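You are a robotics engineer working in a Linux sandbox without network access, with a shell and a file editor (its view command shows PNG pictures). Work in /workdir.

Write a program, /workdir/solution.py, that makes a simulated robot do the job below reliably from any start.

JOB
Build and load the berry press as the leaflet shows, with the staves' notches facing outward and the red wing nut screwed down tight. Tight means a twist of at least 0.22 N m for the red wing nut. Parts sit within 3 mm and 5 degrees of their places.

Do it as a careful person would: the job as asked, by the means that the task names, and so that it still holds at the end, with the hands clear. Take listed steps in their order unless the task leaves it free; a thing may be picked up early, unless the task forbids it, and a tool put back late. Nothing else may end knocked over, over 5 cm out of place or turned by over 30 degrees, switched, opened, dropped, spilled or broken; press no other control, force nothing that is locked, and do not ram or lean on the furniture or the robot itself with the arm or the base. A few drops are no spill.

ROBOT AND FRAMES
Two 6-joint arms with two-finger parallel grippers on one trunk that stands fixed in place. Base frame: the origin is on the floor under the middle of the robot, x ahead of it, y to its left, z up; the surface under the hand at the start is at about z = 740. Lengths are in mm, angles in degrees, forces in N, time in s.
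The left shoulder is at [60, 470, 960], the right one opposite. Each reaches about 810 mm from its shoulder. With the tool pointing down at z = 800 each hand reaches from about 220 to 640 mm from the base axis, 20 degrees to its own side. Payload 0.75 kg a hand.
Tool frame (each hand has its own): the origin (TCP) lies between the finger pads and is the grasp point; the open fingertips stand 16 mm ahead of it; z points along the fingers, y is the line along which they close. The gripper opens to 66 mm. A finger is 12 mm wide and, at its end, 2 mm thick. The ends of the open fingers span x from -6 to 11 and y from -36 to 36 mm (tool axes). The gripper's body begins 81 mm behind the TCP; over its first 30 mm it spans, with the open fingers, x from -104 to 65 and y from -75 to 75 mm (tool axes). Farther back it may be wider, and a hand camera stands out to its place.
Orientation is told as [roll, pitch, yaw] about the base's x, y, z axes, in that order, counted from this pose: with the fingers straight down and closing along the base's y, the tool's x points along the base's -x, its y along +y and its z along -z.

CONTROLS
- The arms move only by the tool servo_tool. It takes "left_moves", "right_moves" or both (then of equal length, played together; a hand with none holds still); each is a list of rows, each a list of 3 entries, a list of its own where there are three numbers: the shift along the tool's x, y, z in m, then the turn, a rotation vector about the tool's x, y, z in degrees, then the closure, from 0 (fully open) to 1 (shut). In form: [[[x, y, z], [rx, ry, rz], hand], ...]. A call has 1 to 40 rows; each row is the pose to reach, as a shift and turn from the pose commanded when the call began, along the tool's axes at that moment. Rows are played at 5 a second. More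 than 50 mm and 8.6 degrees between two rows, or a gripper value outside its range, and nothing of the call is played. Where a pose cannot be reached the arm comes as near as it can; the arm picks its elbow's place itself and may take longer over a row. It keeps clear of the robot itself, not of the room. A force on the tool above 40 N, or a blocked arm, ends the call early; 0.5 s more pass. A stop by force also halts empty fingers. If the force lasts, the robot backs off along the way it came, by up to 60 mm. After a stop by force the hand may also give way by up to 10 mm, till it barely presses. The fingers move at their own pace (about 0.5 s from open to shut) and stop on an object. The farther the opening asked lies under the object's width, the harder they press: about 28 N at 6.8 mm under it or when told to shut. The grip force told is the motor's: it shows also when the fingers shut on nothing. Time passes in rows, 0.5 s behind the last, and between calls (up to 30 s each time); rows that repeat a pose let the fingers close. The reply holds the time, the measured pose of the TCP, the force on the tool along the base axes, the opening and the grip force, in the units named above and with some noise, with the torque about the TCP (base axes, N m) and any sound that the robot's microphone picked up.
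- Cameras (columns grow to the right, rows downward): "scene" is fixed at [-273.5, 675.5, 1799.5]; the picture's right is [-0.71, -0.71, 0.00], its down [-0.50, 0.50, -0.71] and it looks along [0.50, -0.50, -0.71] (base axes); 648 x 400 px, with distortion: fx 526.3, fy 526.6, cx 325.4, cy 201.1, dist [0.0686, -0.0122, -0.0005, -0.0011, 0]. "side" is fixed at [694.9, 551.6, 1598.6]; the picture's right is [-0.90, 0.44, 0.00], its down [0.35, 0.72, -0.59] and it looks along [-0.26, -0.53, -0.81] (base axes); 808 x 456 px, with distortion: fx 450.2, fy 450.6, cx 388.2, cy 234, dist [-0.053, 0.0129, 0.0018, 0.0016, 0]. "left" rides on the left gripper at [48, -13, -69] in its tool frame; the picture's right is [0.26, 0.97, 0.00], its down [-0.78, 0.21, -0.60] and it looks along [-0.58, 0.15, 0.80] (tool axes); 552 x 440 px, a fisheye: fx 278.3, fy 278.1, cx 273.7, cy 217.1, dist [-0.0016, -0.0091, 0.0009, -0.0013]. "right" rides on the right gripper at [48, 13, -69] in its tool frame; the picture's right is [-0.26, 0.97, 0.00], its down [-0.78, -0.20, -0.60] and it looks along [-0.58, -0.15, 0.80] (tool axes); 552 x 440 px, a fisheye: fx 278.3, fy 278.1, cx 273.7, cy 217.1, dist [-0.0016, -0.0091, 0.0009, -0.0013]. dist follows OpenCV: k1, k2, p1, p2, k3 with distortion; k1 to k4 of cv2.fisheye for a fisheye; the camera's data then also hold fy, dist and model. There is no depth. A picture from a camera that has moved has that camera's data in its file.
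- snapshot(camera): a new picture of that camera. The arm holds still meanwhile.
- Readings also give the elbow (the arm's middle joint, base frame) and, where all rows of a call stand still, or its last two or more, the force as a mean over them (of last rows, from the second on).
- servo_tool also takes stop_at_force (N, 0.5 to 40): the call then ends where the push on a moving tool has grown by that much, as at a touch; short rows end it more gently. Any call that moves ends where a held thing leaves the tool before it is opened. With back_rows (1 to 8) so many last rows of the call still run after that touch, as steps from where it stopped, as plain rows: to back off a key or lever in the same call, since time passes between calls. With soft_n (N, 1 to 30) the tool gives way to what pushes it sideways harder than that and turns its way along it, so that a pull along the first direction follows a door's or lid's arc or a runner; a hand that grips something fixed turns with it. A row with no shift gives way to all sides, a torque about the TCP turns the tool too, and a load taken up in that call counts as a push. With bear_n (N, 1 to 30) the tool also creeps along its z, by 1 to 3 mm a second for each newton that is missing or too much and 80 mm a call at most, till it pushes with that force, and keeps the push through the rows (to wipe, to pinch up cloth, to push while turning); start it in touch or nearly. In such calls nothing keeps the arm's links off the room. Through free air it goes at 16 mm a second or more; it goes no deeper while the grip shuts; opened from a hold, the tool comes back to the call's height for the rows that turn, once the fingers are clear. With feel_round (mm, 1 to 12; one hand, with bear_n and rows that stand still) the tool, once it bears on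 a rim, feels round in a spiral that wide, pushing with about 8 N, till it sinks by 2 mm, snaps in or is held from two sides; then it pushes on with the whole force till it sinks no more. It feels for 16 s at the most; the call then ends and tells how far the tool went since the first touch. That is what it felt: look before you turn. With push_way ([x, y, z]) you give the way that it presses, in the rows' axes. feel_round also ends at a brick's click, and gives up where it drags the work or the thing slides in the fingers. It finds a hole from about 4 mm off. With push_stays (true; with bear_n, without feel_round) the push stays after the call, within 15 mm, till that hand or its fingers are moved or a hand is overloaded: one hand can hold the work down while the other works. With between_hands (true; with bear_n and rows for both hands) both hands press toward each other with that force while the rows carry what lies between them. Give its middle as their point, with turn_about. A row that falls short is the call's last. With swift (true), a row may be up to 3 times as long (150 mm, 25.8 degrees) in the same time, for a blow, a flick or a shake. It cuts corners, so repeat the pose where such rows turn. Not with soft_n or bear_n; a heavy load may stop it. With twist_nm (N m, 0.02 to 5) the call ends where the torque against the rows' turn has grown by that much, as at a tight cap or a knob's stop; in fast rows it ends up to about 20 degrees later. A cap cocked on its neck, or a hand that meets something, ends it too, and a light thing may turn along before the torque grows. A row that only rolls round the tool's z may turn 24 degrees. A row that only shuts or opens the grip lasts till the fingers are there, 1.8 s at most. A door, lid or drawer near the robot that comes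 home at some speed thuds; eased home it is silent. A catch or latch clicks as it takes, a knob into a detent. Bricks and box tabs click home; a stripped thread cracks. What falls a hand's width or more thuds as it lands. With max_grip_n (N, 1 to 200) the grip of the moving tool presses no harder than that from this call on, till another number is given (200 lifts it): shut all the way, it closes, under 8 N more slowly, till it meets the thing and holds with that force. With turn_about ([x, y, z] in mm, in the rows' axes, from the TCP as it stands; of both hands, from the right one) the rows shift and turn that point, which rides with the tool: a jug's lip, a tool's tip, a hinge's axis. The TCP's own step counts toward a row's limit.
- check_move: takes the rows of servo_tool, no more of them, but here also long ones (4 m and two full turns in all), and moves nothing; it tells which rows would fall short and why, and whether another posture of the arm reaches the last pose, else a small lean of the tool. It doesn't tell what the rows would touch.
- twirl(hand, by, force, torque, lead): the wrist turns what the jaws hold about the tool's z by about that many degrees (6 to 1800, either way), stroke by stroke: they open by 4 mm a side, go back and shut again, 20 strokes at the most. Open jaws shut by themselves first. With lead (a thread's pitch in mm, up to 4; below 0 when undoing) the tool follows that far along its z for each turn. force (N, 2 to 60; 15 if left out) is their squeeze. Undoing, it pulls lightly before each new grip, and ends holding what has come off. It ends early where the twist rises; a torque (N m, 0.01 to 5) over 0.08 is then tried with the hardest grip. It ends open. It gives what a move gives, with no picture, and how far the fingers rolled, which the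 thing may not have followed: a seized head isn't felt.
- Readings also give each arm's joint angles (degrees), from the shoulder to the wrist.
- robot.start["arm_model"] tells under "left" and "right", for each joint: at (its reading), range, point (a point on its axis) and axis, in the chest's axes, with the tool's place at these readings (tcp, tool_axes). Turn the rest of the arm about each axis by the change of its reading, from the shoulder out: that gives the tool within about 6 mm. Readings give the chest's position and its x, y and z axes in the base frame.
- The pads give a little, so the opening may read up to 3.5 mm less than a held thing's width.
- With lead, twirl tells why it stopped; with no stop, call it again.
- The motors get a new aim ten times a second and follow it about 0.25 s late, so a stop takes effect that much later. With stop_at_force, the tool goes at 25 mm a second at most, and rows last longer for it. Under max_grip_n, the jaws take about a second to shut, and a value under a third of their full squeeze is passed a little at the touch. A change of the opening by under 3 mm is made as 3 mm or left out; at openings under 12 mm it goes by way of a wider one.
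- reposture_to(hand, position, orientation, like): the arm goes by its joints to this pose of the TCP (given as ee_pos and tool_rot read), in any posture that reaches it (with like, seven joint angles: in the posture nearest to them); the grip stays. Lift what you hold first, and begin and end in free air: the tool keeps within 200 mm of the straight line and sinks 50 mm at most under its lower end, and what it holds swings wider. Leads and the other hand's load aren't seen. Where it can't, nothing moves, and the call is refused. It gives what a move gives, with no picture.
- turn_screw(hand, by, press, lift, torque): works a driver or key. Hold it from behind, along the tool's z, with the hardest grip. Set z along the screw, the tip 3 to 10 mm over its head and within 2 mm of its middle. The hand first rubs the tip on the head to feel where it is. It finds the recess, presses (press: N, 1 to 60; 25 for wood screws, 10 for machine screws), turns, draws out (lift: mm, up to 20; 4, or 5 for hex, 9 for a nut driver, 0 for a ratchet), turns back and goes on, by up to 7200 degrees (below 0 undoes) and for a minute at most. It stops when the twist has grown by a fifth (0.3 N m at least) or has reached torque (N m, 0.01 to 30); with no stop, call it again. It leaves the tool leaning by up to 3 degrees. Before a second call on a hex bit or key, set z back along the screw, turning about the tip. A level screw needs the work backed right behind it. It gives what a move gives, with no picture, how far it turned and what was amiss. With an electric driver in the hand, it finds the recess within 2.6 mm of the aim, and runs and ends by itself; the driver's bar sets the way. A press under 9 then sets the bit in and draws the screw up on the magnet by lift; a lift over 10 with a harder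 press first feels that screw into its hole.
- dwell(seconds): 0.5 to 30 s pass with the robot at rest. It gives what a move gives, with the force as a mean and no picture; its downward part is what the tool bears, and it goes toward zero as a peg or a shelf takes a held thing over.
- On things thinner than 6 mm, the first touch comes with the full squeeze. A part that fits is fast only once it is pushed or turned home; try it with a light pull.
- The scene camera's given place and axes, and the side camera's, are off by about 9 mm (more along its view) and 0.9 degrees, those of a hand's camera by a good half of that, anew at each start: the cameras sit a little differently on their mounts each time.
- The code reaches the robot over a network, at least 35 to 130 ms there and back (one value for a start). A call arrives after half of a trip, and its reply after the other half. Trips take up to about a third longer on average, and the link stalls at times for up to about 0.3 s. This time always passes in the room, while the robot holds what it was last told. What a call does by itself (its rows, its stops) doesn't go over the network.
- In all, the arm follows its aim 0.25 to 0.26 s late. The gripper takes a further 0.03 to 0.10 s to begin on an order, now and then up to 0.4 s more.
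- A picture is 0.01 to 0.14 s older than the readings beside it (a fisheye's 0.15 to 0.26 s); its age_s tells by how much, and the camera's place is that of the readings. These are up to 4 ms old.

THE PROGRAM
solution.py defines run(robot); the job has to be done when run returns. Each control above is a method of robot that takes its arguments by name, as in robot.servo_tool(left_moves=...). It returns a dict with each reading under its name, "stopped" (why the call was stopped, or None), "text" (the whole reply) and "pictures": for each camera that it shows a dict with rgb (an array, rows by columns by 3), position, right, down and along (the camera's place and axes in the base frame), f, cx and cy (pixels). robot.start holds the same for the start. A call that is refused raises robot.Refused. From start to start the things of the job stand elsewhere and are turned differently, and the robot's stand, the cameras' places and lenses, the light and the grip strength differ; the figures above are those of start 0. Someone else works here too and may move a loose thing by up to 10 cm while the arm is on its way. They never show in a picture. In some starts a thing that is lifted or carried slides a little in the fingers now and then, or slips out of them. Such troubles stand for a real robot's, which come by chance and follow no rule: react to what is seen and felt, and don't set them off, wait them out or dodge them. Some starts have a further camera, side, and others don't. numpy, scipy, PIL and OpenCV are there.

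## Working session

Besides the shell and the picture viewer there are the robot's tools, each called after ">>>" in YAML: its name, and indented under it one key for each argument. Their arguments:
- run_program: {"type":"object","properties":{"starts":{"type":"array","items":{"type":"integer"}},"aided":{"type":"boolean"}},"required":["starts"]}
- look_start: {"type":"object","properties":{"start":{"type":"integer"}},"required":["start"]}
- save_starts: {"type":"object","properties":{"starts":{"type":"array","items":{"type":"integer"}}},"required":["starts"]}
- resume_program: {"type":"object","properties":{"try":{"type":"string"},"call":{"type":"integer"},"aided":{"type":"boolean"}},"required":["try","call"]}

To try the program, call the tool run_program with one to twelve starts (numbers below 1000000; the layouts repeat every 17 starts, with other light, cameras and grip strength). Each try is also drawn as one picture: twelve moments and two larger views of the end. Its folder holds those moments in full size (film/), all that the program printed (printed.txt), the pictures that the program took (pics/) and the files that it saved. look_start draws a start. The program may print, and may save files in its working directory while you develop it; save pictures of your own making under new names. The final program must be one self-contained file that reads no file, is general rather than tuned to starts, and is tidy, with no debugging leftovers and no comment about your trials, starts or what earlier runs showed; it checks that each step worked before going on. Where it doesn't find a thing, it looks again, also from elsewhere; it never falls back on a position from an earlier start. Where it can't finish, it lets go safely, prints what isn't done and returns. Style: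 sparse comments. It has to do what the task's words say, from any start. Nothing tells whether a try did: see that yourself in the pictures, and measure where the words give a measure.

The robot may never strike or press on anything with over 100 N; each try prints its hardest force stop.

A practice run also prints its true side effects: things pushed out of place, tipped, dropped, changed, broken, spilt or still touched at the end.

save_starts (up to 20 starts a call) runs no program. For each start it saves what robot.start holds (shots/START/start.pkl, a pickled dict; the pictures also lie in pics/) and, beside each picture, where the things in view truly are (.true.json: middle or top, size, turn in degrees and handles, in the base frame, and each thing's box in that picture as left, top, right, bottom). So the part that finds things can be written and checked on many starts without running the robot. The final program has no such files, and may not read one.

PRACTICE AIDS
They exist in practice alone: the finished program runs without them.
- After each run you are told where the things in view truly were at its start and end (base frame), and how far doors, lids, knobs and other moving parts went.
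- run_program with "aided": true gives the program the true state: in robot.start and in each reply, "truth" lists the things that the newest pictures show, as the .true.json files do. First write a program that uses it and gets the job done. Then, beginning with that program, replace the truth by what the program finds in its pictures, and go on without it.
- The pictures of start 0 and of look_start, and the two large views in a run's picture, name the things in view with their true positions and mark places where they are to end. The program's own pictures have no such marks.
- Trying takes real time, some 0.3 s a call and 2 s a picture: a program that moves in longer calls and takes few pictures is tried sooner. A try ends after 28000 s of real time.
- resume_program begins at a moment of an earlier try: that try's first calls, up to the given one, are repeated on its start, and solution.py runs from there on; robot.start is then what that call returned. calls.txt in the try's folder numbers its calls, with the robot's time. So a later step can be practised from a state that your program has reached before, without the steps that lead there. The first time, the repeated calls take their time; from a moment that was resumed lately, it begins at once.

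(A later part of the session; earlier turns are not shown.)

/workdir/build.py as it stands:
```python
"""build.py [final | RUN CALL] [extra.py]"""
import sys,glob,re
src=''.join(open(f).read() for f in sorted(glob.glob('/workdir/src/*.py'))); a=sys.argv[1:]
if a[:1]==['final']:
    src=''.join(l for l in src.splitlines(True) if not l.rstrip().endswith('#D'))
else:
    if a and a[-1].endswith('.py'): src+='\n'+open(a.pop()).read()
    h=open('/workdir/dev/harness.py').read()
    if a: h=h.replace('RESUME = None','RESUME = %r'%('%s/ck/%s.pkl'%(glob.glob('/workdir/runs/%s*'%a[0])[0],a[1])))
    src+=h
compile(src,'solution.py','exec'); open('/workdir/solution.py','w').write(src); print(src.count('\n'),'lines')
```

```bash
cd /workdir && cat src/45_plan.py src/50_bench.py
```

```text
# ---------------------------------------------------------------- planning

class Grasp:
    """The tool's pose on a part, with the fingertip pads at a point of it."""

    def __init__(self, point, yaw, tilt, width, slack=12.0, cost=0.0, pad=(4, 0, 8)):
        self.T = pose(*point, yaw) @ turn(EY * tilt) @ DOWN @ pose(*np.negative(pad))
        self.width, self.opening, self.cost = width, min(width + slack, OPEN), cost


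TILTS = (0, 12, -12, 24, -24, 35, -35, 45, -45)
GRASPS = {
    STAVE: [Grasp((0, -2.8, 88), yaw, tilt, 8.4, 10) for yaw in (0, 180) for tilt in TILTS]
    + [Grasp((0, y, z), yaw, tilt, 28, 7, 1.0) for y, z in ((-2, 88), (0, 83)) for yaw in (90, 270) for tilt in TILTS],
    BAG: [Grasp((x, -0.5, 44), yaw, tilt, 36.5 - x * x / 200, 9, abs(x) / 12)
          for x in (0, 19, -19, 24, -24) for yaw in (0, 180) for tilt in TILTS],
    HOOP: [Grasp((83, 0, 11.5), yaw, tilt * side, 20.4, 14) for yaw, side in ((0, 1), (180, -1)) for tilt in (0, 10, 20, 30, 40)],
    BOARD: [Grasp((0, 1.5, 31), yaw, tilt, 15.5, 9) for yaw in range(0, 360, 30) for tilt in TILTS],
    BLOCK: [Grasp((0, 0, 26), 0, tilt, 56) for tilt in TILTS]
    + [Grasp((0, y, 26), 90, tilt, 24, 9, abs(y) / 20) for y in (0, 14, -14) for tilt in TILTS],
    PLATE: [Grasp((0, 0, 16), 0, tilt, 31.6, 16) for tilt in TILTS],
    NUT: [Grasp((0, 0, 15), 0, tilt, 33.2, 16, pad=(0, 0, 8)) for tilt in TILTS],
}
BACK = 45.0


class Thing:
    def __init__(self, kind, T):
        self.kind, self.T, self.seat = kind, T, None

    def points(self):
        return apply(self.T, self.kind.shape.skin(1.5))


class Relief:
    """The heights of all that stands on the table, widened by several margins."""

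    CELL, CORNER, SIZE = 1.5, np.array([60.0, -900.0]), (600, 1200)
    MARGINS = (1.5, 3, 4.5, 7.5, 12, 18)

    def __init__(self, points):
        heights = np.full(self.SIZE, TABLE - 20, np.float32)
        np.maximum.at(heights, self.cells(points), points[:, 2])
        discs = [cv2.getStructuringElement(cv2.MORPH_ELLIPSE, (int(2 * m / self.CELL) + 1,) * 2) for m in self.MARGINS]
        self.levels = [cv2.dilate(heights, disc) + m / 2 for m, disc in zip(self.MARGINS, discs)]

    def cells(self, P):
        return tuple(np.clip((P[:, :2] - self.CORNER) / self.CELL, 0, np.subtract(self.SIZE, 1)).astype(int).T)

    def room(self, P):
        """The widest margin that all the points keep."""
        cells, room = self.cells(P), 0.0
        for margin, level in zip(self.MARGINS, self.levels):
            if (P[:, 2] <= level[cells]).any():
                break
            room = margin
        return room


def forearm(side, q):
    """Points along the underside of the forearm."""
    T = pose(*SHOULDER[side], q[0]) @ turn(EY * q[1]) @ pose(*UPPER) @ turn(EY * q[2])
    return apply(T, [(20, y, z) for y in (-20, 0, 20) for z in range(100, 320, 20)]) - 15 * EZ


def reachable(side, T):
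    w = wrist(side, T)
    if norm(w) > REACH or norm(w[:2]) < 170 or w[0] < 70:
        return False
    q = joints(side, T)
    return abs(q[3]) < 80 and 15 < q[4] < 120 and abs(q[5]) < 166


def lean_to_reach(side, T, point):
    """The pose, tipped toward the shoulder about a point of the tool as far as the arm's length needs."""
    pivot, axis = pose(*apply(T, point)), unit(np.cross(wrist(side, T), EZ))
    for angle in np.arange(0, 40, 0.5):
        leaned = pivot @ turn(axis * angle) @ inv(pivot) @ T
        if norm(wrist(side, leaned)) <= REACH:
            break
    return leaned


def rate(side, T, opening, relief, rise):
    """What it costs to have the fingers open at a pose, come there from behind and rise from there; inf if it can't be."""
    lean = lean_of(T @ DOWN)
    if lean > 50 or norm(wrist(side, shifted(T, rise * EZ))) > REACH or not reachable(side, T):
        return np.inf
    P, q = apply(T, hand_cloud(side, opening)), joints(side, T)
    if P[:, 2].min() < TABLE + 2 or P[:len(HANDS[side].skin(7)), 2].min() < TABLE + 12 or relief.room(forearm(side, q)) < 18:
        return np.inf
    room = relief.room(P)
    for back in (15, 30, BACK) if room and lean > 1 else ():
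        room = min(room, relief.room(P - back * T[:3, 2]))
    if not room:
        return np.inf
    return 9 / room + (lean / 30) ** 2 + max(0, norm(wrist(side, T)) - 570) / 20 + (q[5] / 200) ** 2 + max(0, 30 - q[4]) / 10


def station(side, kind, T, grasp, relief, rise, period=None):
    """The best way to hold a part at a pose, among those that its symmetry allows: cost and the part's pose."""
    poses = [T @ pose(yaw=a) for a in range(0, 360, period or kind.period)]
    return min(((rate(side, P @ grasp.T, grasp.opening, relief, rise), P) for P in poses), key=lambda option: option[0])


def route(side, start, goal, cloud, point, relief):
    """Joint angles from one tool pose up, over all that is in the way and down to another."""
    def raised(T, level):
        for _ in range(3):
            T = lean_to_reach(side, shifted(T, EZ * max(0, level - apply(T, cloud)[:, 2].min())), point)
        return T

    def column(T, level):
        low = apply(T, cloud)[:, 2].min()
        return [T] + [raised(T, z) for z in np.arange(level, low, -12)[::-1]]

    def across(stops, level):
        Q = [joints(side, T) for T in stops]
        Q = np.vstack([np.linspace(a, b, int(np.abs((b - a) * [3, 3, 3, 1, 1, 0.5]).max() / 6) + 2) for a, b in zip(Q, Q[1:])])
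        return [raised(forward(side, q), level) for q in Q]

    for near in (None, 340):
        for level in (800, 830, 860, 885, 910, 940, 975, 1000):
            up, down = column(start, level), column(goal, level)[::-1]
            stops = [up[-1], down[0]]
            if near:
                pulled = [shifted(T, unit(wrist(side, T) * [1, 1, 0]) * min(0, near - norm(wrist(side, T)[:2]))) for T in stops]
                stops[1:1] = pulled
            over = across(stops, level)
            if all(relief.room(np.vstack([apply(T, cloud), forearm(side, joints(side, T))])) >= 12 for T in over):
                return [joints(side, T) for T in up + over + down]
    log('NO FREE ROUTE')  #D
    return [joints(side, T) for T in up + over + down]


# ---------------------------------------------------------------- the bench

class Seat:
    """A place on the press: pose on the base, depth to which it holds a part, and the side it is approached from."""

    def __init__(self, kind, at, depth, aside=(0, 0, 0)):
        self.kind, self.at, self.depth, self.aside = kind, at, depth, np.array(aside, float)


LOAD = FLOOR + 62
SEATS = {
    BAG: [Seat(BAG, pose(yaw=a) @ pose(y=29.5, z=FLOOR), 17.5, (0, 12, 0)) for a in (0, 180)],
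    STAVE: [Seat(STAVE, pose(yaw=a) @ pose(y=62.7, z=FLOOR), 17.5, (0, 14, 0)) for a in range(0, 360, 36)],
    HOOP: [Seat(HOOP, pose(z=FLOOR + 77.3), 18)],
    BOARD: [Seat(BOARD, pose(yaw=a) @ pose(y=27, z=LOAD), 33, (0, 12, 0)) for a in (0, 180)],
    BLOCK: [Seat(BLOCK, pose(yaw=a) @ pose(x=24, z=LOAD + 13.7), 27, (10, 0, 0)) for a in (0, 180)],
    PLATE: [Seat(PLATE, pose(z=LOAD + 49.7), SPINDLE_TOP - LOAD - 49.7)],
    NUT: [Seat(NUT, pose(z=SPINDLE_TOP - 4), 4)],
}
SWEEPS = ([(-5, 250, -5), (25, 250, -5), (55, 270, -5), (55, 470, 8), (25, 470, 8), (-5, 470, 8)],
          [(-20, 380, 0), (10, 360, 0), (40, 360, 0), (70, 400, 0), (40, 520, 15), (10, 520, 15), (10, 210, -15), (40, 210, -15)])
ARM_DOUBT = (4, 4, 3, 0.6, 0.6, 0.6)


class Unfinished(Exception):
    pass


class Bench:
    """What is known of the table, and the ways to look at it and to move over it."""

    def __init__(self, robot):
        self.arms = {side: Arm(robot, side) for side in SHOULDER}
        self.base = self.front = self.busy = None
        self.things, self.fixtures, self.walls = [], [], np.zeros((0, 3))

    def of(self, kind):
        return [thing for thing in self.things if thing.kind is kind]

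    def relief(self, *without):
        press = apply(self.base, np.vstack([BASE.skin(1.5), SPINDLE.skin(1.5), SPOUT.skin(1.5)]))
        loose = [thing.points() for thing in self.things + self.fixtures if thing not in without]
        return Relief(np.vstack([press, self.walls + 330 * EZ] + loose))

    @staticmethod
    def outlook(side, angle, radius, tilt, z=1030):
        angle *= -np.sign(SHOULDER[side][1])
        return pose(*(SHOULDER[side] + polar(angle, radius))[:2], z, angle) @ turn(EY * -tilt) @ DOWN

    def cloud(self, arm):
        """Points of the hand and its load in the tool's frame, and the lowest of them."""
        if arm.held:
            shape = arm.held.kind.shape
            return np.vstack([hand_cloud(arm.side, round(arm.width)), apply(arm.grip, shape.skin(4))]), arm.grip[:3, 3]
        return hand_cloud(arm.side, round(arm.width)), np.array([4.0, 0, 16])

    def travel(self, arm, goal):
        if self.busy not in (None, arm):
            self.park(self.busy)
        self.busy = arm
        if not arm.synced and not arm.held:
            arm.sync()
        path = route(arm.side, arm.tool, goal, *self.cloud(arm), self.relief(arm.held))
        arm.sag = SAG
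        arm.follow(path, CARRY if arm.held else FAST)
        drift, arm.offset = arm.offset - arm.bias, arm.bias
        log('arrived', change(goal, forward(arm.side, arm.q + arm.offset + drift)))  #D

    def park(self, arm):
        self.busy = None
        goal = self.outlook(arm.side, -10, 260, 0, 1060)
        if self.base is None:
            arm.follow([joints(arm.side, goal)], FAST, 0)
        else:
            self.travel(arm, goal)
        self.busy = None

    def sweep(self, arm, outlooks):
        shots = []
        for place in outlooks:
            goal = self.outlook(arm.side, *place)
            if self.base is None:
                arm.follow([joints(arm.side, goal)], FAST)
            else:
                self.travel(arm, goal)
            shots.append((arm.picture(), arm.q))
        self.park(arm)
        return shots

    def survey(self):
        """Looks the table over, tunes cameras and arms on the base, and notes where the parts are."""
        for arm in self.arms.values():
            arm.sync()
            self.park(arm)
        shots = {arm: [] for arm in self.arms.values()}
        for outlooks in SWEEPS:
            for arm in shots:
                shots[arm] += self.sweep(arm, outlooks)
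                arm.tune_camera(shots[arm])
            base, offsets = calibrate([arm.view(*shot) for arm in shots for shot in shots[arm]])
            if base is None:
                continue
            self.base, self.things, self.fixtures = base, [], []
            for arm in shots:
                arm.offset = arm.bias = offsets[arm.side]
            views = [arm.view(*shot) for arm in shots for shot in shots[arm]]
            self.front, self.walls = floor_plan(views)
            log('base', offset(base), offsets, 'front', self.front)  #D
            if min([self.gather(views, kind) for kind in (HOOP, STAVE, BAG, NUT, PLATE, BLOCK, BOARD)]) > 0.3:
                break
        if self.base is None:
            raise Unfinished('the press base was not found')

    def vacant(self, kind, T):
        """Whether a part could lie there, going by the others."""
        p = apply(T, kind.middle)
        others = [(apply(t.T, t.kind.middle), t.kind.shape.skin(4)) for t in self.things]
        near = [t for t in self.things if np.linalg.norm((t.points() - p)[:, :2], axis=1).min() < 8]
        return not near and norm((p - self.base[:3, 3])[:2]) > 80 and p[0] > self.front - 50

    def gather(self, views, kind):
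        """Adds the missing parts of a kind that the views show; returns the least merit among them."""
        merits = [1.0]
        for group, fixture in ((STAVE_ROWS, RACK), (BAG_PAIR, TRAY)):
            if group.shape is kind.shape and not self.of(kind):
                best = max((body for view in views for body in spot(view, group)), key=lambda b: b.merit, default=None)
                if best and best.merit > 0.2:
                    self.things += [Thing(kind, best.T @ at) for _, at in group.parts]
                    self.fixtures.append(Thing(fixture, best.T))
                    merits.append(best.merit)
                    log('group', group.name, offset(best.T), best.merit)  #D
        if len(self.of(kind)) < len(SEATS[kind]):
            for body in sorted((body for view in views for body in spot(view, kind)), key=lambda b: -b.merit):
                if len(self.of(kind)) < len(SEATS[kind]) and body.merit > 0.2 and self.vacant(kind, body.T):
                    self.things.append(Thing(kind, body.T))
                    merits.append(body.merit)
                    log('found', kind.name, offset(body.T), body.merit)  #D
        return min(merits) * (len(self.of(kind)) == len(SEATS[kind]))

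    def look(self, arm, doubts=None, press=False, reach=14, view=None):
        """Fits the press, the held part and the doubted things to a picture; returns the view and the bodies."""
        view, doubts = view or arm.view(), doubts or {}
        bodies = {'press': Body(PRESS, self.base, seen=press)}
        for thing in self.things:
            if thing is arm.held:
                bodies[thing] = Body(thing.kind.parts, arm.grip, (2, 0.7, 2, 1.5, 4, 2), held=True)
            elif norm(thing.T[:3, 3] - view.camera[:3, 3]) < 330 or thing in doubts:
                middle = pose(*apply(thing.T, thing.kind.middle), yaw_of(thing.T))
                bodies[thing] = Body(thing.kind.parts, thing.T, doubts.get(thing, 0), pivot=middle, seen=thing in doubts)
        fit(view, list(bodies.values()), ARM_DOUBT, reach)
        show(view, bodies)  #D
        return view, bodies
```

```bash
cd /workdir && cat src/60_job.py
```

```text
# ---------------------------------------------------------------- handling

SQUEEZE = {BAG: 16}
LIFT = 20.0


class Builder(Bench):
    # ---- drawing the base within reach

    @staticmethod
    def awkwardness(p):
        """About how many extra moves the job takes with the base at this point."""
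        left, right = (norm((p - SHOULDER[side])[:2]) for side in ('left', 'right'))
        ring = np.array([p + polar(a, 62) for a in range(0, 360, 18)])
        far = [np.linalg.norm((ring - SHOULDER[side])[:, :2], axis=1) > 564 for side in ('left', 'right')]
        if min(left, right) > 530 or (far[0] & far[1]).any():
            return 100 + min(left, right) / 100
        return far[0].sum() * 0.6 + np.clip((right - 570) / 16, 0, 7)

    def better_place(self):
        """A shift of the base that pays, if any, and the parts that lie in its way."""
        here = self.base[:3, 3]
        movable = [t for t in self.things if t.kind not in (STAVE, BAG)]
        fixed = np.vstack([t.points()[::5] for t in self.things + self.fixtures if t not in movable] + [self.walls])
        trees = [cKDTree(P[:, :2]) for P in [fixed] + [t.points()[::5] for t in movable]]
        feet = np.vstack([BASE.skin(4), SPOUT.skin(4)]) @ self.base[:3, :3].T
        feet = feet[np.linalg.norm(feet[:, :2], axis=1) > 100][::4, :2]

        def room(p):
            return np.array([min(tree.query(feet + p[:2])[0].min(), tree.query(p[:2])[0] - 98) for tree in trees])
        needed, best = np.minimum(room(here) - 1, 12), (self.awkwardness(here), None, [])
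        shifts = [np.array([x, y, 0.0]) for x in range(-240, 101, 10) for y in range(-200, 201, 10) if np.hypot(x, y) >= 20]
        costs = [max(self.awkwardness(here + d + polar(a, 7)) for a in (-45, 45)) + 1 + norm(d) / 120 for d in shifts]
        for k in np.argsort(costs):
            goal = here + shifts[k]
            if costs[k] >= best[0]:
                break
            if goal[0] < min(self.front + 100, here[0]) or room(goal)[0] < 18:
                continue
            blocked = (room(goal) < 18) | (np.array([room(p) for p in np.linspace(here, goal, 10)]) < needed).any(0)
            cost = costs[k] + 2.5 * blocked.sum()
            if not blocked[0] and cost < best[0] and self.rim_grasp(shifts[k]):
                best = cost, shifts[k], [t for t, b in zip(movable, blocked[1:]) if b]
        return best[1:]

    def clearing(self, thing, shift):
        """A move that takes a part out of the way of the base."""
        kind, relief = thing.kind, self.relief(thing)
        picks = self.holds(kind, thing.T, relief, LIFT)
        first = sorted(picks, key=lambda key: picks[key][0] + key[1].cost)[:10]
        track = np.linspace(self.base[:3, 3], self.base[:3, 3] + shift, 10)
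        home = SHOULDER[min(SHOULDER, key=lambda side: norm(thing.T[:3, 3] - SHOULDER[side]))]

        def order(p):
            close = np.linalg.norm(track - p, axis=1).min() < 145 + kind.radius
            return norm(p - thing.T[:3, 3]) + 3 * max(0, abs(norm((p - home)[:2]) - 430) - 110) + 1e4 * close
        for T in self.spots(kind, relief, order):
            for side, grasp in first:
                cost, goal = station(side, kind, T, grasp, relief, LIFT + 5)
                if cost < 3.5:
                    return thing, self.arms[side], grasp, picks[side, grasp][1], goal, None
        return None

    def rim_grasp(self, shift):
        """An arm and a tool pose on the base's rim from which it can be drawn or pushed that way."""
        relief, options = self.relief(), []
        for side in SHOULDER:
            for end, extra in ((0, 0), (180, 2)):
                for yaw in (90, 270):
                    for tilt in (0, 20, -20):
                        T = pose(*self.base[:3, 3], heading(shift) + end) @ Grasp((94.2, 0, 64), yaw, tilt, 5).T
                        if reachable(side, shifted(T, shift * 1.2)):
                            options.append((rate(side, shifted(T, 10 * EZ), 18.4, relief, 20) + extra, side, T))
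        best = min(options, key=lambda o: o[0], default=[np.inf])
        return best[1:] if best[0] < np.inf else None

    def draw_base(self):
        for _ in range(8):
            shift, hindrances = self.better_place()
            log('base at', offset(self.base), 'awkward', self.awkwardness(self.base[:3, 3]), 'shift', shift)  #D
            if shift is None:
                return
            if hindrances:
                self.carry(self.clearing(hindrances[0], shift), hindrances[0].kind)
                continue
            side, T = self.rim_grasp(shift)
            arm = self.arms[side]
            self.travel(arm, T @ pose(z=-60))
            if not self.check_base(arm):
                continue
            arm.open(20)
            arm.move(T @ pose(z=-15))
            arm.settle(T @ pose(z=-12), within=1)
            arm.move(T, CREEP)
            arm.close(200)
            start = arm.tool
            for _ in range(3):
                rest = (shift - change(start, arm.tool)[:3]) * [1, 1, 0]
                log('drag rest', rest, arm.width, arm.reply[side + '_force'])  #D
                if norm(rest) < 4 or arm.width < 2:
                    break
                arm.send(arm.line(shifted(forward(side, arm.command), rest), forward(side, arm.command)))
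            self.base = shifted(self.base, change(start, arm.tool)[:3] * [1, 1, 0])
            arm.send([arm.q - SAG] * 2)
            arm.open(20)
            arm.sag = SAG
            arm.move(arm.tool @ pose(z=-70))
            arm.open()
            self.place_base(arm)

    def place_base(self, arm):
        view = arm.view()
        body = Body(PRESS, self.base, (15, 15, 0, 0, 0, 5))
        fit(view, [body], (1, 1, 3, 0.5, 0.5, 0.3), reach=30)
        show(view, {'press': body})  #D
        self.base = body.T
        arm.adopt(view)

    def check_base(self, arm):
        view, bodies = self.look(arm, press=True, reach=20)
        arm.adopt(view)
        return bodies['press'].score > 0.5

    # ---- choosing a move

    def holds(self, kind, T, relief, rise, sides=SHOULDER, period=None):
        """Cost and pose for each arm and grasp that can hold a part there."""
        found = {(side, grasp): station(side, kind, T, grasp, relief, rise, period) for side in sides for grasp in GRASPS[kind]}
        return {key: value for key, value in found.items() if value[0] < np.inf}

    def spots(self, kind, relief, order):
        """Free poses on the table, in the order of a cost of their places."""
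        places = [np.array([x, y, TABLE]) for x in np.arange(self.front + kind.radius - 10, 640, 20) for y in range(-600, 601, 20)]
        cloud = kind.shape.skin(4) * [1, 1, 0]
        for p in sorted(places, key=order)[:500]:
            for yaw in range(0, kind.period, 45):
                if relief.room(apply(pose(*p, yaw), cloud)) >= 12:
                    yield pose(*p, yaw)

    def halts(self, kind, seat, relief):
        """Where a part may be put down to be taken up anew: the pose, and the seat if it is one."""
        if kind is STAVE:
            return [(self.base @ s.at, s) for s in SEATS[STAVE] if s is not seat and all(t.seat is not s for t in self.things)]
        return ((T, None) for T in self.spots(kind, relief, lambda p: max(norm((p - s)[:2]) for s in SHOULDER.values())))

    def plan(self, things, seat):
        """The next move toward filling a seat: thing, arm, grasp, the thing's pose, its goal and the seat there."""
        kind, picks, options = seat.kind, {}, []
        for thing in things:
            picks[thing] = self.holds(kind, thing.T, self.relief(thing), LIFT)
        relief = self.relief(*things[:len(things) == 1], *[t for t in things if t.seat is seat])
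        ends = self.holds(kind, self.base @ seat.at, relief, seat.depth + 5, period=15 if kind is NUT else None)
        if kind is NUT:
            ends = {key: (0, T) for key, (_, T) in ends.items() if key[1] is GRASPS[NUT][0]}

        def pair(thing, places, then, there):
            for key in picks[thing].keys() & places.keys():
                cost = picks[thing][key][0] + places[key][0] + key[1].cost + then
                options.append((cost, thing, self.arms[key[0]], key[1], picks[thing][key][1], places[key][1], there))
        for thing in things:
            pair(thing, ends, 0, seat)
        if ends and min([o[0] for o in options], default=99) > 11:
            thing = min(things, key=lambda t: min([cost for cost, _ in picks[t].values()], default=np.inf))
            first, last = (sorted(d, key=lambda key: d[key][0] + key[1].cost)[:14] for d in (picks[thing], ends))
            relief, enough = self.relief(thing), len(options) + 100
            for T, there in self.halts(kind, seat, relief) if first else ():
                onward = min(station(side, kind, T, grasp, relief, LIFT)[0] + ends[side, grasp][0] + grasp.cost for side, grasp in last)
                if onward < np.inf:
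                    places = {key: station(key[0], kind, T, key[1], relief, LIFT + 5) for key in first}
                    pair(thing, {key: place for key, place in places.items() if place[0] < np.inf}, onward + 3, there)
                if len(options) > enough:
                    break
        best = min(options, key=lambda o: o[0], default=[np.inf])
        log('plan', kind.name, SEATS[kind].index(seat), 'cost %.1f' % best[0], len(ends), [len(p) for p in picks.values()])  #D
        return best[1:] if best[0] < np.inf else None

    # ---- picking up

    def widest(self, arm, T, least, relief):
        return OPEN if relief.room(apply(T, hand_cloud(arm.side, OPEN))) >= 7.5 else least

    def pick(self, thing, arm, grasp, T):
        """Looks at a part from just behind the grasp and takes it; False if it isn't as expected."""
        thing.T, kind = T, thing.kind
        hover = T @ grasp.T @ pose(z=-BACK)
        opening = self.widest(arm, hover, grasp.opening, self.relief())
        if abs(arm.width - opening) > 4:
            arm.open(opening)
        self.travel(arm, hover)
        if not self.sight(arm, thing):
            return False
        if gap(T, thing.T)[0] > 12 or gap(T, thing.T)[1] > 12:
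            return False
        goal = thing.T @ grasp.T
        if opening > grasp.opening:
            arm.open(grasp.opening)
        arm.follow(arm.line(goal @ pose(z=-38)) + arm.line(goal @ pose(z=-28), goal @ pose(z=-38)))
        arm.settle(goal @ pose(z=-28), within=1)
        arm.move(goal, (7, 3))
        arm.settle(goal, within=1.5)
        arm.close(SQUEEZE.get(kind, 200))
        log('gripped', arm.width, grasp.width, arm.squeeze, change(goal, arm.tool))  #D
        if abs(arm.width - grasp.width + 1.5) > 4.5:
            arm.open(grasp.opening)
            arm.move(arm.tool @ pose(z=-BACK))
            return False
        arm.held, arm.grip = thing, inv(grasp.T)
        rise = thing.seat.depth + 5 if thing.seat else LIFT
        thing.seat = None
        arm.move(shifted(arm.tool, rise * EZ), (7, 3), rest=0)
        return True

    def sight(self, arm, thing):
        """Measures a part's pose from near by."""
        kind = thing.kind
        mates = [t for t in self.of(kind) if norm(t.T[:3, 3] - thing.T[:3, 3]) < 110]
        doubt = (1.5, 1.5, 1, 2, 2, 3) if thing.seat else (1.5, 1.5, 0, 1, 1, 2) if kind is STAVE else (6, 6, 0, 0, 0, 6)
        view, bodies = self.look(arm, {t: doubt for t in mates}, bool(thing.seat), 26)
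        if kind is STAVE and not thing.seat and not self.rack_known:
            for t in mates:
                t.T = t.T @ pose(yaw=180)
            flipped = self.look(arm, {t: doubt for t in mates}, False, 26, arm.view(view.pic))
            scores = [sum(b[t].score for t in mates) for b in (bodies, flipped[1])]
            log('rack', scores)  #D
            self.rack_known = True
            if scores[1] > scores[0]:
                for t in self.of(STAVE):
                    t.T = t.T if t in mates else t.T @ pose(yaw=180)
                return False
            for t in mates:
                t.T = t.T @ pose(yaw=180)
        good = merit(view, bodies[thing])
        log('sight', kind.name, 'score %.2f merit %.2f' % (bodies[thing].score, good), bodies[thing].d, change(arm.tool, view.tool))  #D
        arm.adopt(view)
        thing.T = bodies[thing].T
        return True

    rack_known = False

    # ---- putting down

    def aim(self, arm, goal, seat, reach):
        """Looks at the held part and its seat; returns the tool pose that puts the one in the other."""
        doubts = {t: (0.7, 0.7, 0.5, 0.7, 0.7, 1) for t in self.things if t.seat and seat and seat.kind not in (BAG, STAVE)}
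        view, bodies = self.look(arm, doubts, bool(seat), reach)
        log('aim', 'press %.2f held %.2f' % (bodies['press'].score, bodies[arm.held].score), bodies[arm.held].d, change(arm.tool, view.tool))  #D
        arm.grip = bodies[arm.held].T
        if seat:
            arm.adopt(view)
            arm.bias = 0.8 * arm.bias + 0.2 * arm.offset
        return goal @ inv(arm.grip)

    def present(self, arm, goal, seat):
        """Brings the held part to rest just over its goal; returns the tool pose at the goal."""
        depth = seat.depth if seat else 2
        aside = (self.base @ seat.at)[:3, :3] @ seat.aside if seat else np.zeros(3)
        T = goal @ inv(arm.grip)
        self.travel(arm, lean_to_reach(arm.side, shifted(T, aside + (depth + 16) * EZ), arm.grip[:3, 3]))
        T = self.aim(arm, goal, seat, 16)
        over, gate = (lean_to_reach(arm.side, shifted(T, (depth + h) * EZ), arm.grip[:3, 3]) for h in (14, 4))
        arm.follow(arm.line(over) + arm.line(gate, over), (7, 3))
        for _ in range(3):
            arm.settle(gate, arm.grip[:3, 3])
            if not seat:
                break
            T = self.aim(arm, goal, seat, 6)
            gate = shifted(T, (depth + 4) * EZ)
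            d = arm.miss(gate, arm.grip[:3, 3])
            log('gate', d)  #D
            if norm(d[:2]) < 0.9 and norm(d[3:]) < 1.8:
                break
        return T

    def lower(self, arm, T, depth):
        """Lowers the held part straight down to where the tool is at T's height; False if it hangs."""
        point = arm.grip[:3, 3]
        for height in (depth - 8, -2) if depth > 10 else (-2,):
            drop = arm.miss(T, point)[2] + height
            arm.move(shifted(arm.tool, drop * EZ), CREEP, rest=1)
            d = arm.miss(T, point)
            log('lowered to', height, d, arm.reply[arm.side + '_force'])  #D
            if -d[2] > max(height, 0) + 3.5:
                return False
        return True

    def put(self, arm, grasp, goal, seat):
        thing = arm.held
        for _ in range(3):
            T = self.present(arm, goal, seat)
            if self.lower(arm, T, seat.depth if seat else 2):
                break
            arm.move(shifted(T, (seat.depth + 8 if seat else 10) * EZ), (7, 3))
        thing.T, thing.seat = goal, seat
        arm.open(grasp.opening)
        arm.sag = SAG
        hover = arm.tool @ pose(z=-BACK)
        arm.move(hover, (10, 3))
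        if self.widest(arm, hover, 0, self.relief()):
            arm.open()
        if seat:
            view, bodies = self.look(arm, {thing: (2, 2, 2, 3, 3, 3)}, True, 12)
            arm.adopt(view)
            thing.T = bodies[thing].T
            d = change(goal @ pose(*thing.kind.middle), thing.T @ pose(*thing.kind.middle))
            log('PLACED', thing.kind.name, 'score %.2f' % bodies[thing].score, d)  #D

    def carry(self, move, kind):
        if not move:
            raise Unfinished('no way was found to move the ' + kind.name)
        thing, arm, grasp, T, goal, seat = move
        log('move', arm.side, GRASPS[kind].index(grasp), 'lean %.0f' % lean_of(T @ grasp.T @ DOWN), T[:3, 3], goal[:3, 3], bool(seat))  #D
        if self.pick(thing, arm, grasp, T):
            if seat and kind is NUT:
                self.nut = arm.side, goal; mark(self, 'nut')  #D
                return self.screw(arm, goal, seat)
            self.put(arm, grasp, goal, seat)

    def fill(self, seat, done):
        for _ in range(8):
            if any(t.seat is seat for t in self.things):
                return
            self.carry(self.plan([t for t in self.of(seat.kind) if t.seat not in done], seat), seat.kind)
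        raise Unfinished('the ' + seat.kind.name + ' would not go into its place')

    def build(self):
        if self.base is None:  #D
            pass  #D
        for step in (self.survey, self.draw_base):
            if step.__name__ in self.__dict__.setdefault('passed', []): continue  #D
            step()
            self.passed.append(step.__name__); mark(self, step.__name__)  #D
        for kind, seats in SEATS.items():
            seats = sorted(seats, key=lambda s: -norm((self.base @ s.at)[:3, 3] - SHOULDER['left']))
            for k, seat in enumerate(seats):
                self.fill(seat, seats[:k])
                mark(self, kind.name + str(k))  #D

    def screw(self, arm, goal, seat):
        raise Unfinished('nut')


def run(robot):
    builder = Builder(robot)
    builder = revive(builder)  #D
    try:
        builder.build()
    except Unfinished as reason:
        print('Not finished:', reason)
```

```bash
cd /workdir && cat dev/harness.py dev/plantest.py dev/data.py dev/lay.py dev/tools.py; sed -n 1,20p dev/shapefit.py
```

```text
# ---------------------------------------------------------------- dev harness
import pickle as _pk, time as _time, os as _os, traceback as _tb, sys as _sys
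np.set_printoptions(precision=1, suppress=True, linewidth=200)
RESUME = None
_S = dict(calls=0, pics=0, t0=_time.time(), log=None, rec=None, clock=0, shows=0)
def log(*a):
    if _S['log'] is None: _S['log'] = open('log.txt', 'w')
    print('[%d %.0f]' % (_S['calls'], _S['clock']), *['%.2f' % x if isinstance(x, (float, np.floating)) else x for x in a], file=_S['log'], flush=True)
def show(view, bodies):
    _os.makedirs('ov', exist_ok=True); B = list(bodies.values()); th = solids(view, B)
    a = (255 * (view.pic['rgb'][:, :, ::-1] / 255.) ** .7).astype(np.uint8); a = cv2.resize(a, None, fx=2, fy=2, interpolation=cv2.INTER_CUBIC)
    for b in B:
        for s, at in b.parts if b.seen else ():
            t = Trace(view, s, b.placed(view) @ at, th)
            for u, r in zip(t.uv, t.rim): cv2.circle(a, tuple((((u + .5) * 2 - .5) * 16).astype(int).tolist()), 14, (0, 255, 255) if b.held else (0, 0, 255) if r else (255, 0, 255), -1, cv2.LINE_AA, 4)
    _S['shows'] += 1; cv2.imwrite('ov/%03d_%d.jpg' % (_S['calls'], _S['shows']), a[::-1, ::-1], [1, 85])
class _Pk(_pk.Pickler):
    def persistent_id(s, o):
        if isinstance(o, _Rec): return ('robot',)
        if isinstance(o, Kind): return ('kind', [k for k, v in globals().items() if v is o][0])
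        if isinstance(o, Seat): return ('seat', list(SEATS).index(o.kind), SEATS[o.kind].index(o))
    def reducer_override(s, o):
        if type(o) in (Arm, Thing): return (dict, (), None, None, iter([('__cls', type(o).__name__)] + list(o.__dict__.items())))
        return NotImplemented
def mark(b, name):
    _os.makedirs('ck', exist_ok=True); log('MARK', name, 'real %.0f' % (_time.time() - _S['t0']))
    _Pk(open('ck/%d.pkl' % _S['calls'], 'wb')).dump(b.__dict__)
def revive(b):
    if not RESUME: return b
    class U(_pk.Unpickler):
        def persistent_load(s, p): return b.arms['left'].robot if p[0] == 'robot' else globals()[p[1]] if p[0] == 'kind' else SEATS[list(SEATS)[p[1]]][p[2]]
    memo = {}
    def back(o):
        if id(o) in memo: return memo[id(o)]
        if isinstance(o, dict) and '__cls' in o:
            x = memo[id(o)] = object.__new__(globals()[o['__cls']]); x.__dict__.update({k: back(v) if k != 'reply' else v for k, v in o.items() if k != '__cls'}); return x
        if isinstance(o, dict): return {k: back(v) for k, v in o.items()}
        return [back(v) for v in o] if isinstance(o, list) else o
    d = U(open(RESUME, 'rb')).load(); b.__dict__.update(back(d)); _S['calls'] = int(RESUME.split('/')[-1][:-4]); return b
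class _Rec:
    def __init__(s, r): s.r, s.start, s.Refused = r, r.start, r.Refused; s.f = open('rec.pkl', 'wb'); _pk.dump({k: v for k, v in r.start.items() if k != 'pictures'}, s.f)
    def __getattr__(s, name):
        def call(**kw):
            try: out = getattr(s.r, name)(**kw)
            except s.Refused as e: log('REFUSED', name, e); _pk.dump((name, kw, None), s.f); raise
            _S['calls'] += 1; _S['clock'] = out.get('clock', _S['clock'])
            keep = dict(out)
            if out.get('pictures'): keep['pictures'] = {k: dict(p, rgb=cv2.imencode('.png', p['rgb'])[1]) for k, p in out['pictures'].items()}
            _pk.dump((name, kw, keep), s.f); s.f.flush()
            if 'sound' in out['text'].lower() or 'hear' in out['text'].lower(): log('SOUND', [l for l in out['text'].split('\n') if 'sound' in l.lower() or 'hear' in l.lower()])
            return out
        return call
_run = run
def run(robot):
    try: _run(_Rec(robot))
    except Exception: log(_tb.format_exc()); print(_tb.format_exc()[-600:])
    log('END real %.0f' % (_time.time() - _S['t0']))
from data import *
use(globals()); import time
def log(*a): print(*a) if VERB else 0
VERB=len(sys.argv)>2 and sys.argv[1]=='v'
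class R: start=pickle.load(open('/workdir/shots/0/start.pkl','rb'))
def scene(n):
    b=Builder(R); V,B,Bt=calviews(n); b.base=B; b.front,b.walls=floor_plan(V)
    for k in (HOOP, STAVE, BAG, NUT, PLATE, BLOCK, BOARD): b.gather(V,k)
    for t in b.of(STAVE):
        if t.T[0,1]>0: t.T=t.T@pose(yaw=180)
    return b
def dry(b,n):
    t0=time.time(); a=b.awkwardness(b.base[:3,3]); s,h=b.better_place(); cl=[]
    while h and len(cl)<4:
        m=b.clearing(h[0],s); cl.append((h[0].kind.name,m[4][:2,3])); h[0].T=m[4]; s,h=b.better_place()
    if s is not None: b.base=shifted(b.base,s)
    o=[cl or '','%d shift %s awk %.1f>%.1f D %d/%d (%.0fs)'%(n,s,a,b.awkwardness(b.base[:3,3]),*[norm((b.base[:3,3]-x)[:2]) for x in SHOULDER.values()],time.time()-t0)]
    for kind,seats in SEATS.items():
        seats = sorted(seats, key=lambda s: -norm((b.base @ s.at)[:3, 3] - SHOULDER['left'])); o.append('| '+kind.name[-5:])
        for k,seat in enumerate(seats):
            for _ in range(4):
                if any(t.seat is seat for t in b.things): break
                th=[t for t in b.of(kind) if t.seat not in seats[:k]]
                m=th and b.plan(th,seat)
                if not m: o.append('FAIL'); break
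                thing,arm,g,T,goal,there=m; thing.T,thing.seat=goal,there
                o.append('%s%d%s%s'%(arm.side[0],lean_of(T@g.T@DOWN)+.5,'T' if kind is STAVE and g.cost else '','' if there is seat else '>'))
    print(*o,'%.0fs'%(time.time()-t0),flush=True)
if __name__=='__main__':
  for n in map(int,sys.argv[1+VERB:]): dry(scene(n),n)
from shapefit import *
from lay import truth

def survey(n): return pickle.load(open(f'/workdir/runs/011_start{n}/sv.pkl','rb'))
def cal(n): return pickle.load(open(f'/workdir/runs/010_start{n}/cal.pkl','rb'))
def tablewhite(d):
    v=View(d['pic'],d['reading'],NOM[d['side']]); u=np.mgrid[60:500:6,20:200:6].reshape(2,-1).T
    P=v.on_level(u,740); ok=v.lens.inside(u)&(P[:,0]>280)&(P[:,0]<650)&(abs(P[:,1])<500)
    L=np.log(d['pic']['rgb'][u[ok,1],u[ok,0]]+10.); return np.median(L,0) if ok.sum()>50 else np.full(3,np.nan)
if __name__=='__main__':
  for n in range(9):
    D=survey(n)
    for s in('left','right'):
        W=np.array([tablewhite(d) for d in D if d['side']==s]); print(n,s,(np.exp(np.nanmedian(W,0))-10).round(),W.mean(1).round(2),(W[:,0]-W[:,1]).round(2),(W[:,2]-W[:,1]).round(2))
  D=cal(0); lag=np.array([joints(d['side'],d['reading'])-joints(d['side'],d['command']) for d in D]); dq=np.array([d['dq'] for d in D])
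  for n in (0,7,12):
   for s in ('left','right'):
    D=[d for d in cal(n) if d['side']==s]; lag=np.array([joints(d['side'],d['reading'])-joints(d['side'],d['command']) for d in D]); dq=np.array([d['dq'] for d in D])
    o=[]
    for j in range(6):
        k=abs(dq[:,j])>2; A=np.c_[np.ones(k.sum()),-np.sign(dq[k,j])]; x=np.linalg.lstsq(A,lag[k,j],rcond=None)[0]; o.append('%.2f %.2f ~%.2f |'%(*x,(lag[k,j]-A@x).std()))
    print(n,s[0],*o)
def whiteof(D): return np.nanmedian([tablewhite(d) for d in D[:3]],0)
def mountof(D,white,side,show=False):
    pic=dict(D[0]['pic'],rgb=np.mean([d['pic']['rgb'] for d in D],0)); best=None
    for dz in (0,-6,6):
        v=View(pic,np.eye(4),NOM[side]@pose(z=dz),white); F=fingers(65.9); fit(v,F,(4,4,4,.35,.35,.35),reach=36)
        sc=min(b.score for b in F)
        if show: print('   ',offset(v.camera@inv(NOM[side])),offset(inv(NOM[side])@v.camera),np.round([b.score for b in F],2))
        if best is None or sc>best[0]: best=(sc,v.camera)
    return best[1]
def calviews(n):
    c=pickle.load(open('/workdir/dev/sv.pkl','rb'))[n]; V=[]
    for d,(s,q,M) in zip(survey(n),c['V']):
        v=View(d['pic'],forward(s,q+c['off'][s]),M,c['W'][s],own=fingers(65.9,held=True,seen=0)); v.side,v.q=s,q; V.append(v)
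    return V,c['B'],c['Bt']
import json,glob,numpy as np,cv2
from tools import grid
def truth(n):
    T={}
    for f in glob.glob(f'/workdir/shots/{n}/pics/*.true.json'):
        for t in json.load(open(f))['things']: T[(t['name'],*t['centre'])]=t
    return list(T.values())
if __name__=='__main__':
  L=[]
  for n in range(17):
    s=.27; a=np.full((170,330,3),255,np.uint8)
    P=lambda p:(int((620-p[1])*s),int((730-p[0])*s))
    cv2.circle(a,P((60,470)),int(497*s),(200,200,200)); cv2.circle(a,P((60,-470)),int(560*s),(200,200,200))
    for t in truth(n):
        y=np.radians(t['yaw']); X=np.array([np.cos(y),np.sin(y)]);Y=np.array([-X[1],X[0]]);c=np.array(t['centre'][:2])
        if 'base' in t['name']:
            c=c+9.5*Y; cv2.circle(a,P(c),int(97*s),(0,130,0),2)
            for g in(90,210,330): cv2.circle(a,P(c+100*(X*np.cos(np.radians(g))+Y*np.sin(np.radians(g)))),3,(0,0,0),-1)
            u=np.array([60,470])-c; d=np.linalg.norm(u); cv2.circle(a,P(c+u/d*max(0,d-497)),int(100*s),(0,0,255))
        elif 'hoop' in t['name']: cv2.circle(a,P(c),int(73*s),(0,130,0)); cv2.line(a,P(c-92*X),P(c+92*X),(0,130,0))
        else: cv2.fillPoly(a,[np.array([P(c+X*i*t['size'][0]/2+Y*j*t['size'][1]/2) for i,j in((1,1),(1,-1),(-1,-1),(-1,1))])],{'p':(200,0,200),'o':(0,100,200),'h':(0,200,200)}[t['name'][0]] if 'block' not in t['name'] else (0,0,80))
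    cv2.putText(a,str(n),(4,14),0,.5,(0,0,0)); a[-1]=0;a[:,-1]=0; L.append(a)
  grid(L,4)
import sys,os,json,pickle,glob,numpy as np,cv2
np.set_printoptions(precision=2,suppress=True,linewidth=170)
def source(upto='99'):
    return ''.join(open(f).read() for f in sorted(glob.glob('/workdir/src/*.py')) if os.path.basename(f)[:2]<=upto)
def use(g,upto='99'):
    for f in sorted(glob.glob('/workdir/src/*.py')):
        if os.path.basename(f)[:2]<=upto: exec(compile(open(f).read(),f,'exec'),g)
def load(path):
    d=json.load(open(path[:-4]+'.json')); d['rgb']=cv2.imread(path)[:,:,::-1].copy()
    for k in('position','right','down','along','dist'): d[k]=np.array(d[k],float)
    return d
def draw(rgb,groups,s=2,gamma=.7,crop=None,flip=True,label=''):
    a=cv2.resize((255*(rgb[:,:,::-1]/255.)**gamma).astype(np.uint8),None,fx=s,fy=s,interpolation=cv2.INTER_CUBIC)
    for uv,col in groups:
        for u in uv: cv2.circle(a,tuple((((u+.5)*s-.5)*16).astype(int).tolist()),int(16*max(.8,s*.35)),col,-1,cv2.LINE_AA,4)
    if crop is not None: a=a[int(crop[1]*s):int(crop[3]*s),int(crop[0]*s):int(crop[2]*s)]
    a=a[::-1,::-1].copy() if flip else a.copy()
    cv2.putText(a,label,(4,14),0,0.5,(0,255,255),1); return a
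def grid(L,cols,out='/workdir/tmp/a.png'):
    h=max(a.shape[0] for a in L);w=max(a.shape[1] for a in L)
    L=[np.pad(a,((0,h-a.shape[0]),(0,w-a.shape[1]),(0,0))) for a in L]
    while len(L)%cols: L.append(L[0]*0)
    cv2.imwrite(out,np.vstack([np.hstack(L[i:i+cols]) for i in range(0,len(L),cols)]))
"""fit shape parameters + one pose per picture to edges"""
from tools import *
use(globals(),'45')
from scipy.spatial import cKDTree
import inspect
def defaults(f): return {k:v.default for k,v in inspect.signature(f).parameters.items()}
def asparts(S): return [(S,np.eye(4))] if isinstance(S,Shape) else S
def shapefit(build,par,views,bodies_of,fixed=(),iters=4,sig=1.5,w=1.0,pose_sigma=(5,5,5,3,3,3),reach=4):
    names=[k for k in par if k not in fixed]; par=dict(par); p0=dict(par)
    for it in range(iters):
        S=asparts(build(**par)); H=np.eye(len(names))/sig**2; g=np.array([(p0[n]-par[n])/sig**2 for n in names])
        alts=[asparts(build(**{**par,n:par[n]+.01})) for n in names]; sc=[]
        for v,Ts in zip(views,bodies_of):
            Bs=[Body(S,T) for T in Ts]
            fit(v,Bs,pose_sigma,reach=reach); things=solids(v,Bs)
            Js,rs,ws=[],[],[]
            for b in Bs:
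              for ip,(sh,at) in enumerate(S):
                T=b.T@at; eye=apply(inv(T),v.camera[:3,3]); E=sh.outline(eye)
                t=Trace(v,sh,T,things)
```

View /workdir/start0/pics/000_scene.png

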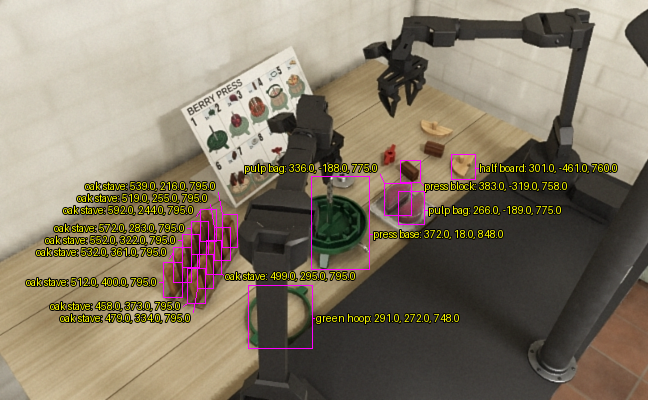

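```bash
cd /workdir && python3 build.py
```

```text
1613 lines
```

>>> run_program:
  starts: [0]

```text
start 0: the program ran to its end; ended at 66 s after 42 calls; force stops 1, the hardest at 40 N; side effects: bp base is still touched; picture: runs/012_start0/film.png
truly, at the start (base frame, mm): press base middle [372.0, 18.0, 848.0], turned -84.0 degrees; oak stave middle [458.0, 373.0, 795.0], turned -63.0 degrees; oak stave middle [479.0, 334.0, 795.0], turned -63.0 degrees; oak stave middle [499.0, 295.0, 795.0], turned -63.0 degrees; oak stave middle [519.0, 255.0, 795.0], turned -63.0 degrees; oak stave middle [539.0, 216.0, 795.0], turned -63.0 degrees; oak stave middle [512.0, 400.0, 795.0], turned -63.0 degrees; oak stave middle [532.0, 361.0, 795.0], turned -63.0 degrees; oak stave middle [552.0, 322.0, 795.0], turned -63.0 degrees; oak stave middle [572.0, 283.0, 795.0], turned -63.0 degrees; oak stave middle [592.0, 244.0, 795.0], turned -63.0 degrees; green hoop middle [291.0, 272.0, 748.0], turned -82.0 degrees; pulp bag middle [336.0, -188.0, 775.0], turned -89.0 degrees; half board middle [301.0, -461.0, 760.0], turned -73.0 degrees; press block middle [383.0, -319.0, 758.0], turned 79.0 degrees; pulp bag middle [266.0, -189.0, 775.0], turned 91.0 degrees
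truly, at the end (base frame, mm): press base middle [362.0, 26.0, 848.0], turned -87.0 degrees; oak stave middle [458.0, 373.0, 795.0], turned -63.0 degrees; oak stave middle [479.0, 334.0, 795.0], turned -63.0 degrees; oak stave middle [499.0, 295.0, 795.0], turned -63.0 degrees; oak stave middle [519.0, 255.0, 795.0], turned -63.0 degrees; oak stave middle [539.0, 216.0, 795.0], turned -63.0 degrees; oak stave middle [512.0, 400.0, 795.0], turned -63.0 degrees; oak stave middle [532.0, 361.0, 795.0], turned -63.0 degrees; oak stave middle [552.0, 322.0, 795.0], turned -63.0 degrees; oak stave middle [572.0, 283.0, 795.0], turned -63.0 degrees; oak stave middle [592.0, 244.0, 795.0], turned -63.0 degrees; green hoop middle [291.0, 272.0, 748.0], turned -82.0 degrees; pulp bag middle [336.0, -188.0, 775.0], turned -89.0 degrees; half board middle [301.0, -461.0, 760.0], turned -73.0 degrees; press block middle [383.0, -319.0, 758.0], turned 79.0 degrees; pulp bag middle [266.0, -189.0, 775.0], turned 91.0 degrees

    builder.build()
    ~~~~~~~~~~~~~^^
  File "solution.py", line 1536, in build
    step()
    ~~~~^^
  File "solution.py", line 1308, in draw_base
    arm.send(arm.line(shifted(forward(side, arm.command), rest), forward(side, arm.command)))
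    ~~~~~~~~^^^^^^^^^^^^^^^^^^^^^^^^^^^^^^^^^^^^^^^^^^^^^^^^^^^^^^^^^^^^^^^^^^^^^^^^^^^^^^^^^
  File "solution.py", line 825, in send
    raise Slipped(self.reply['stopped'])
<run_path>.Slipped: stopped in row 6 (left hand): the force on the tool passed its limit at 40 N (the readings are from after the stop); the commanded pose is now the measured one
```

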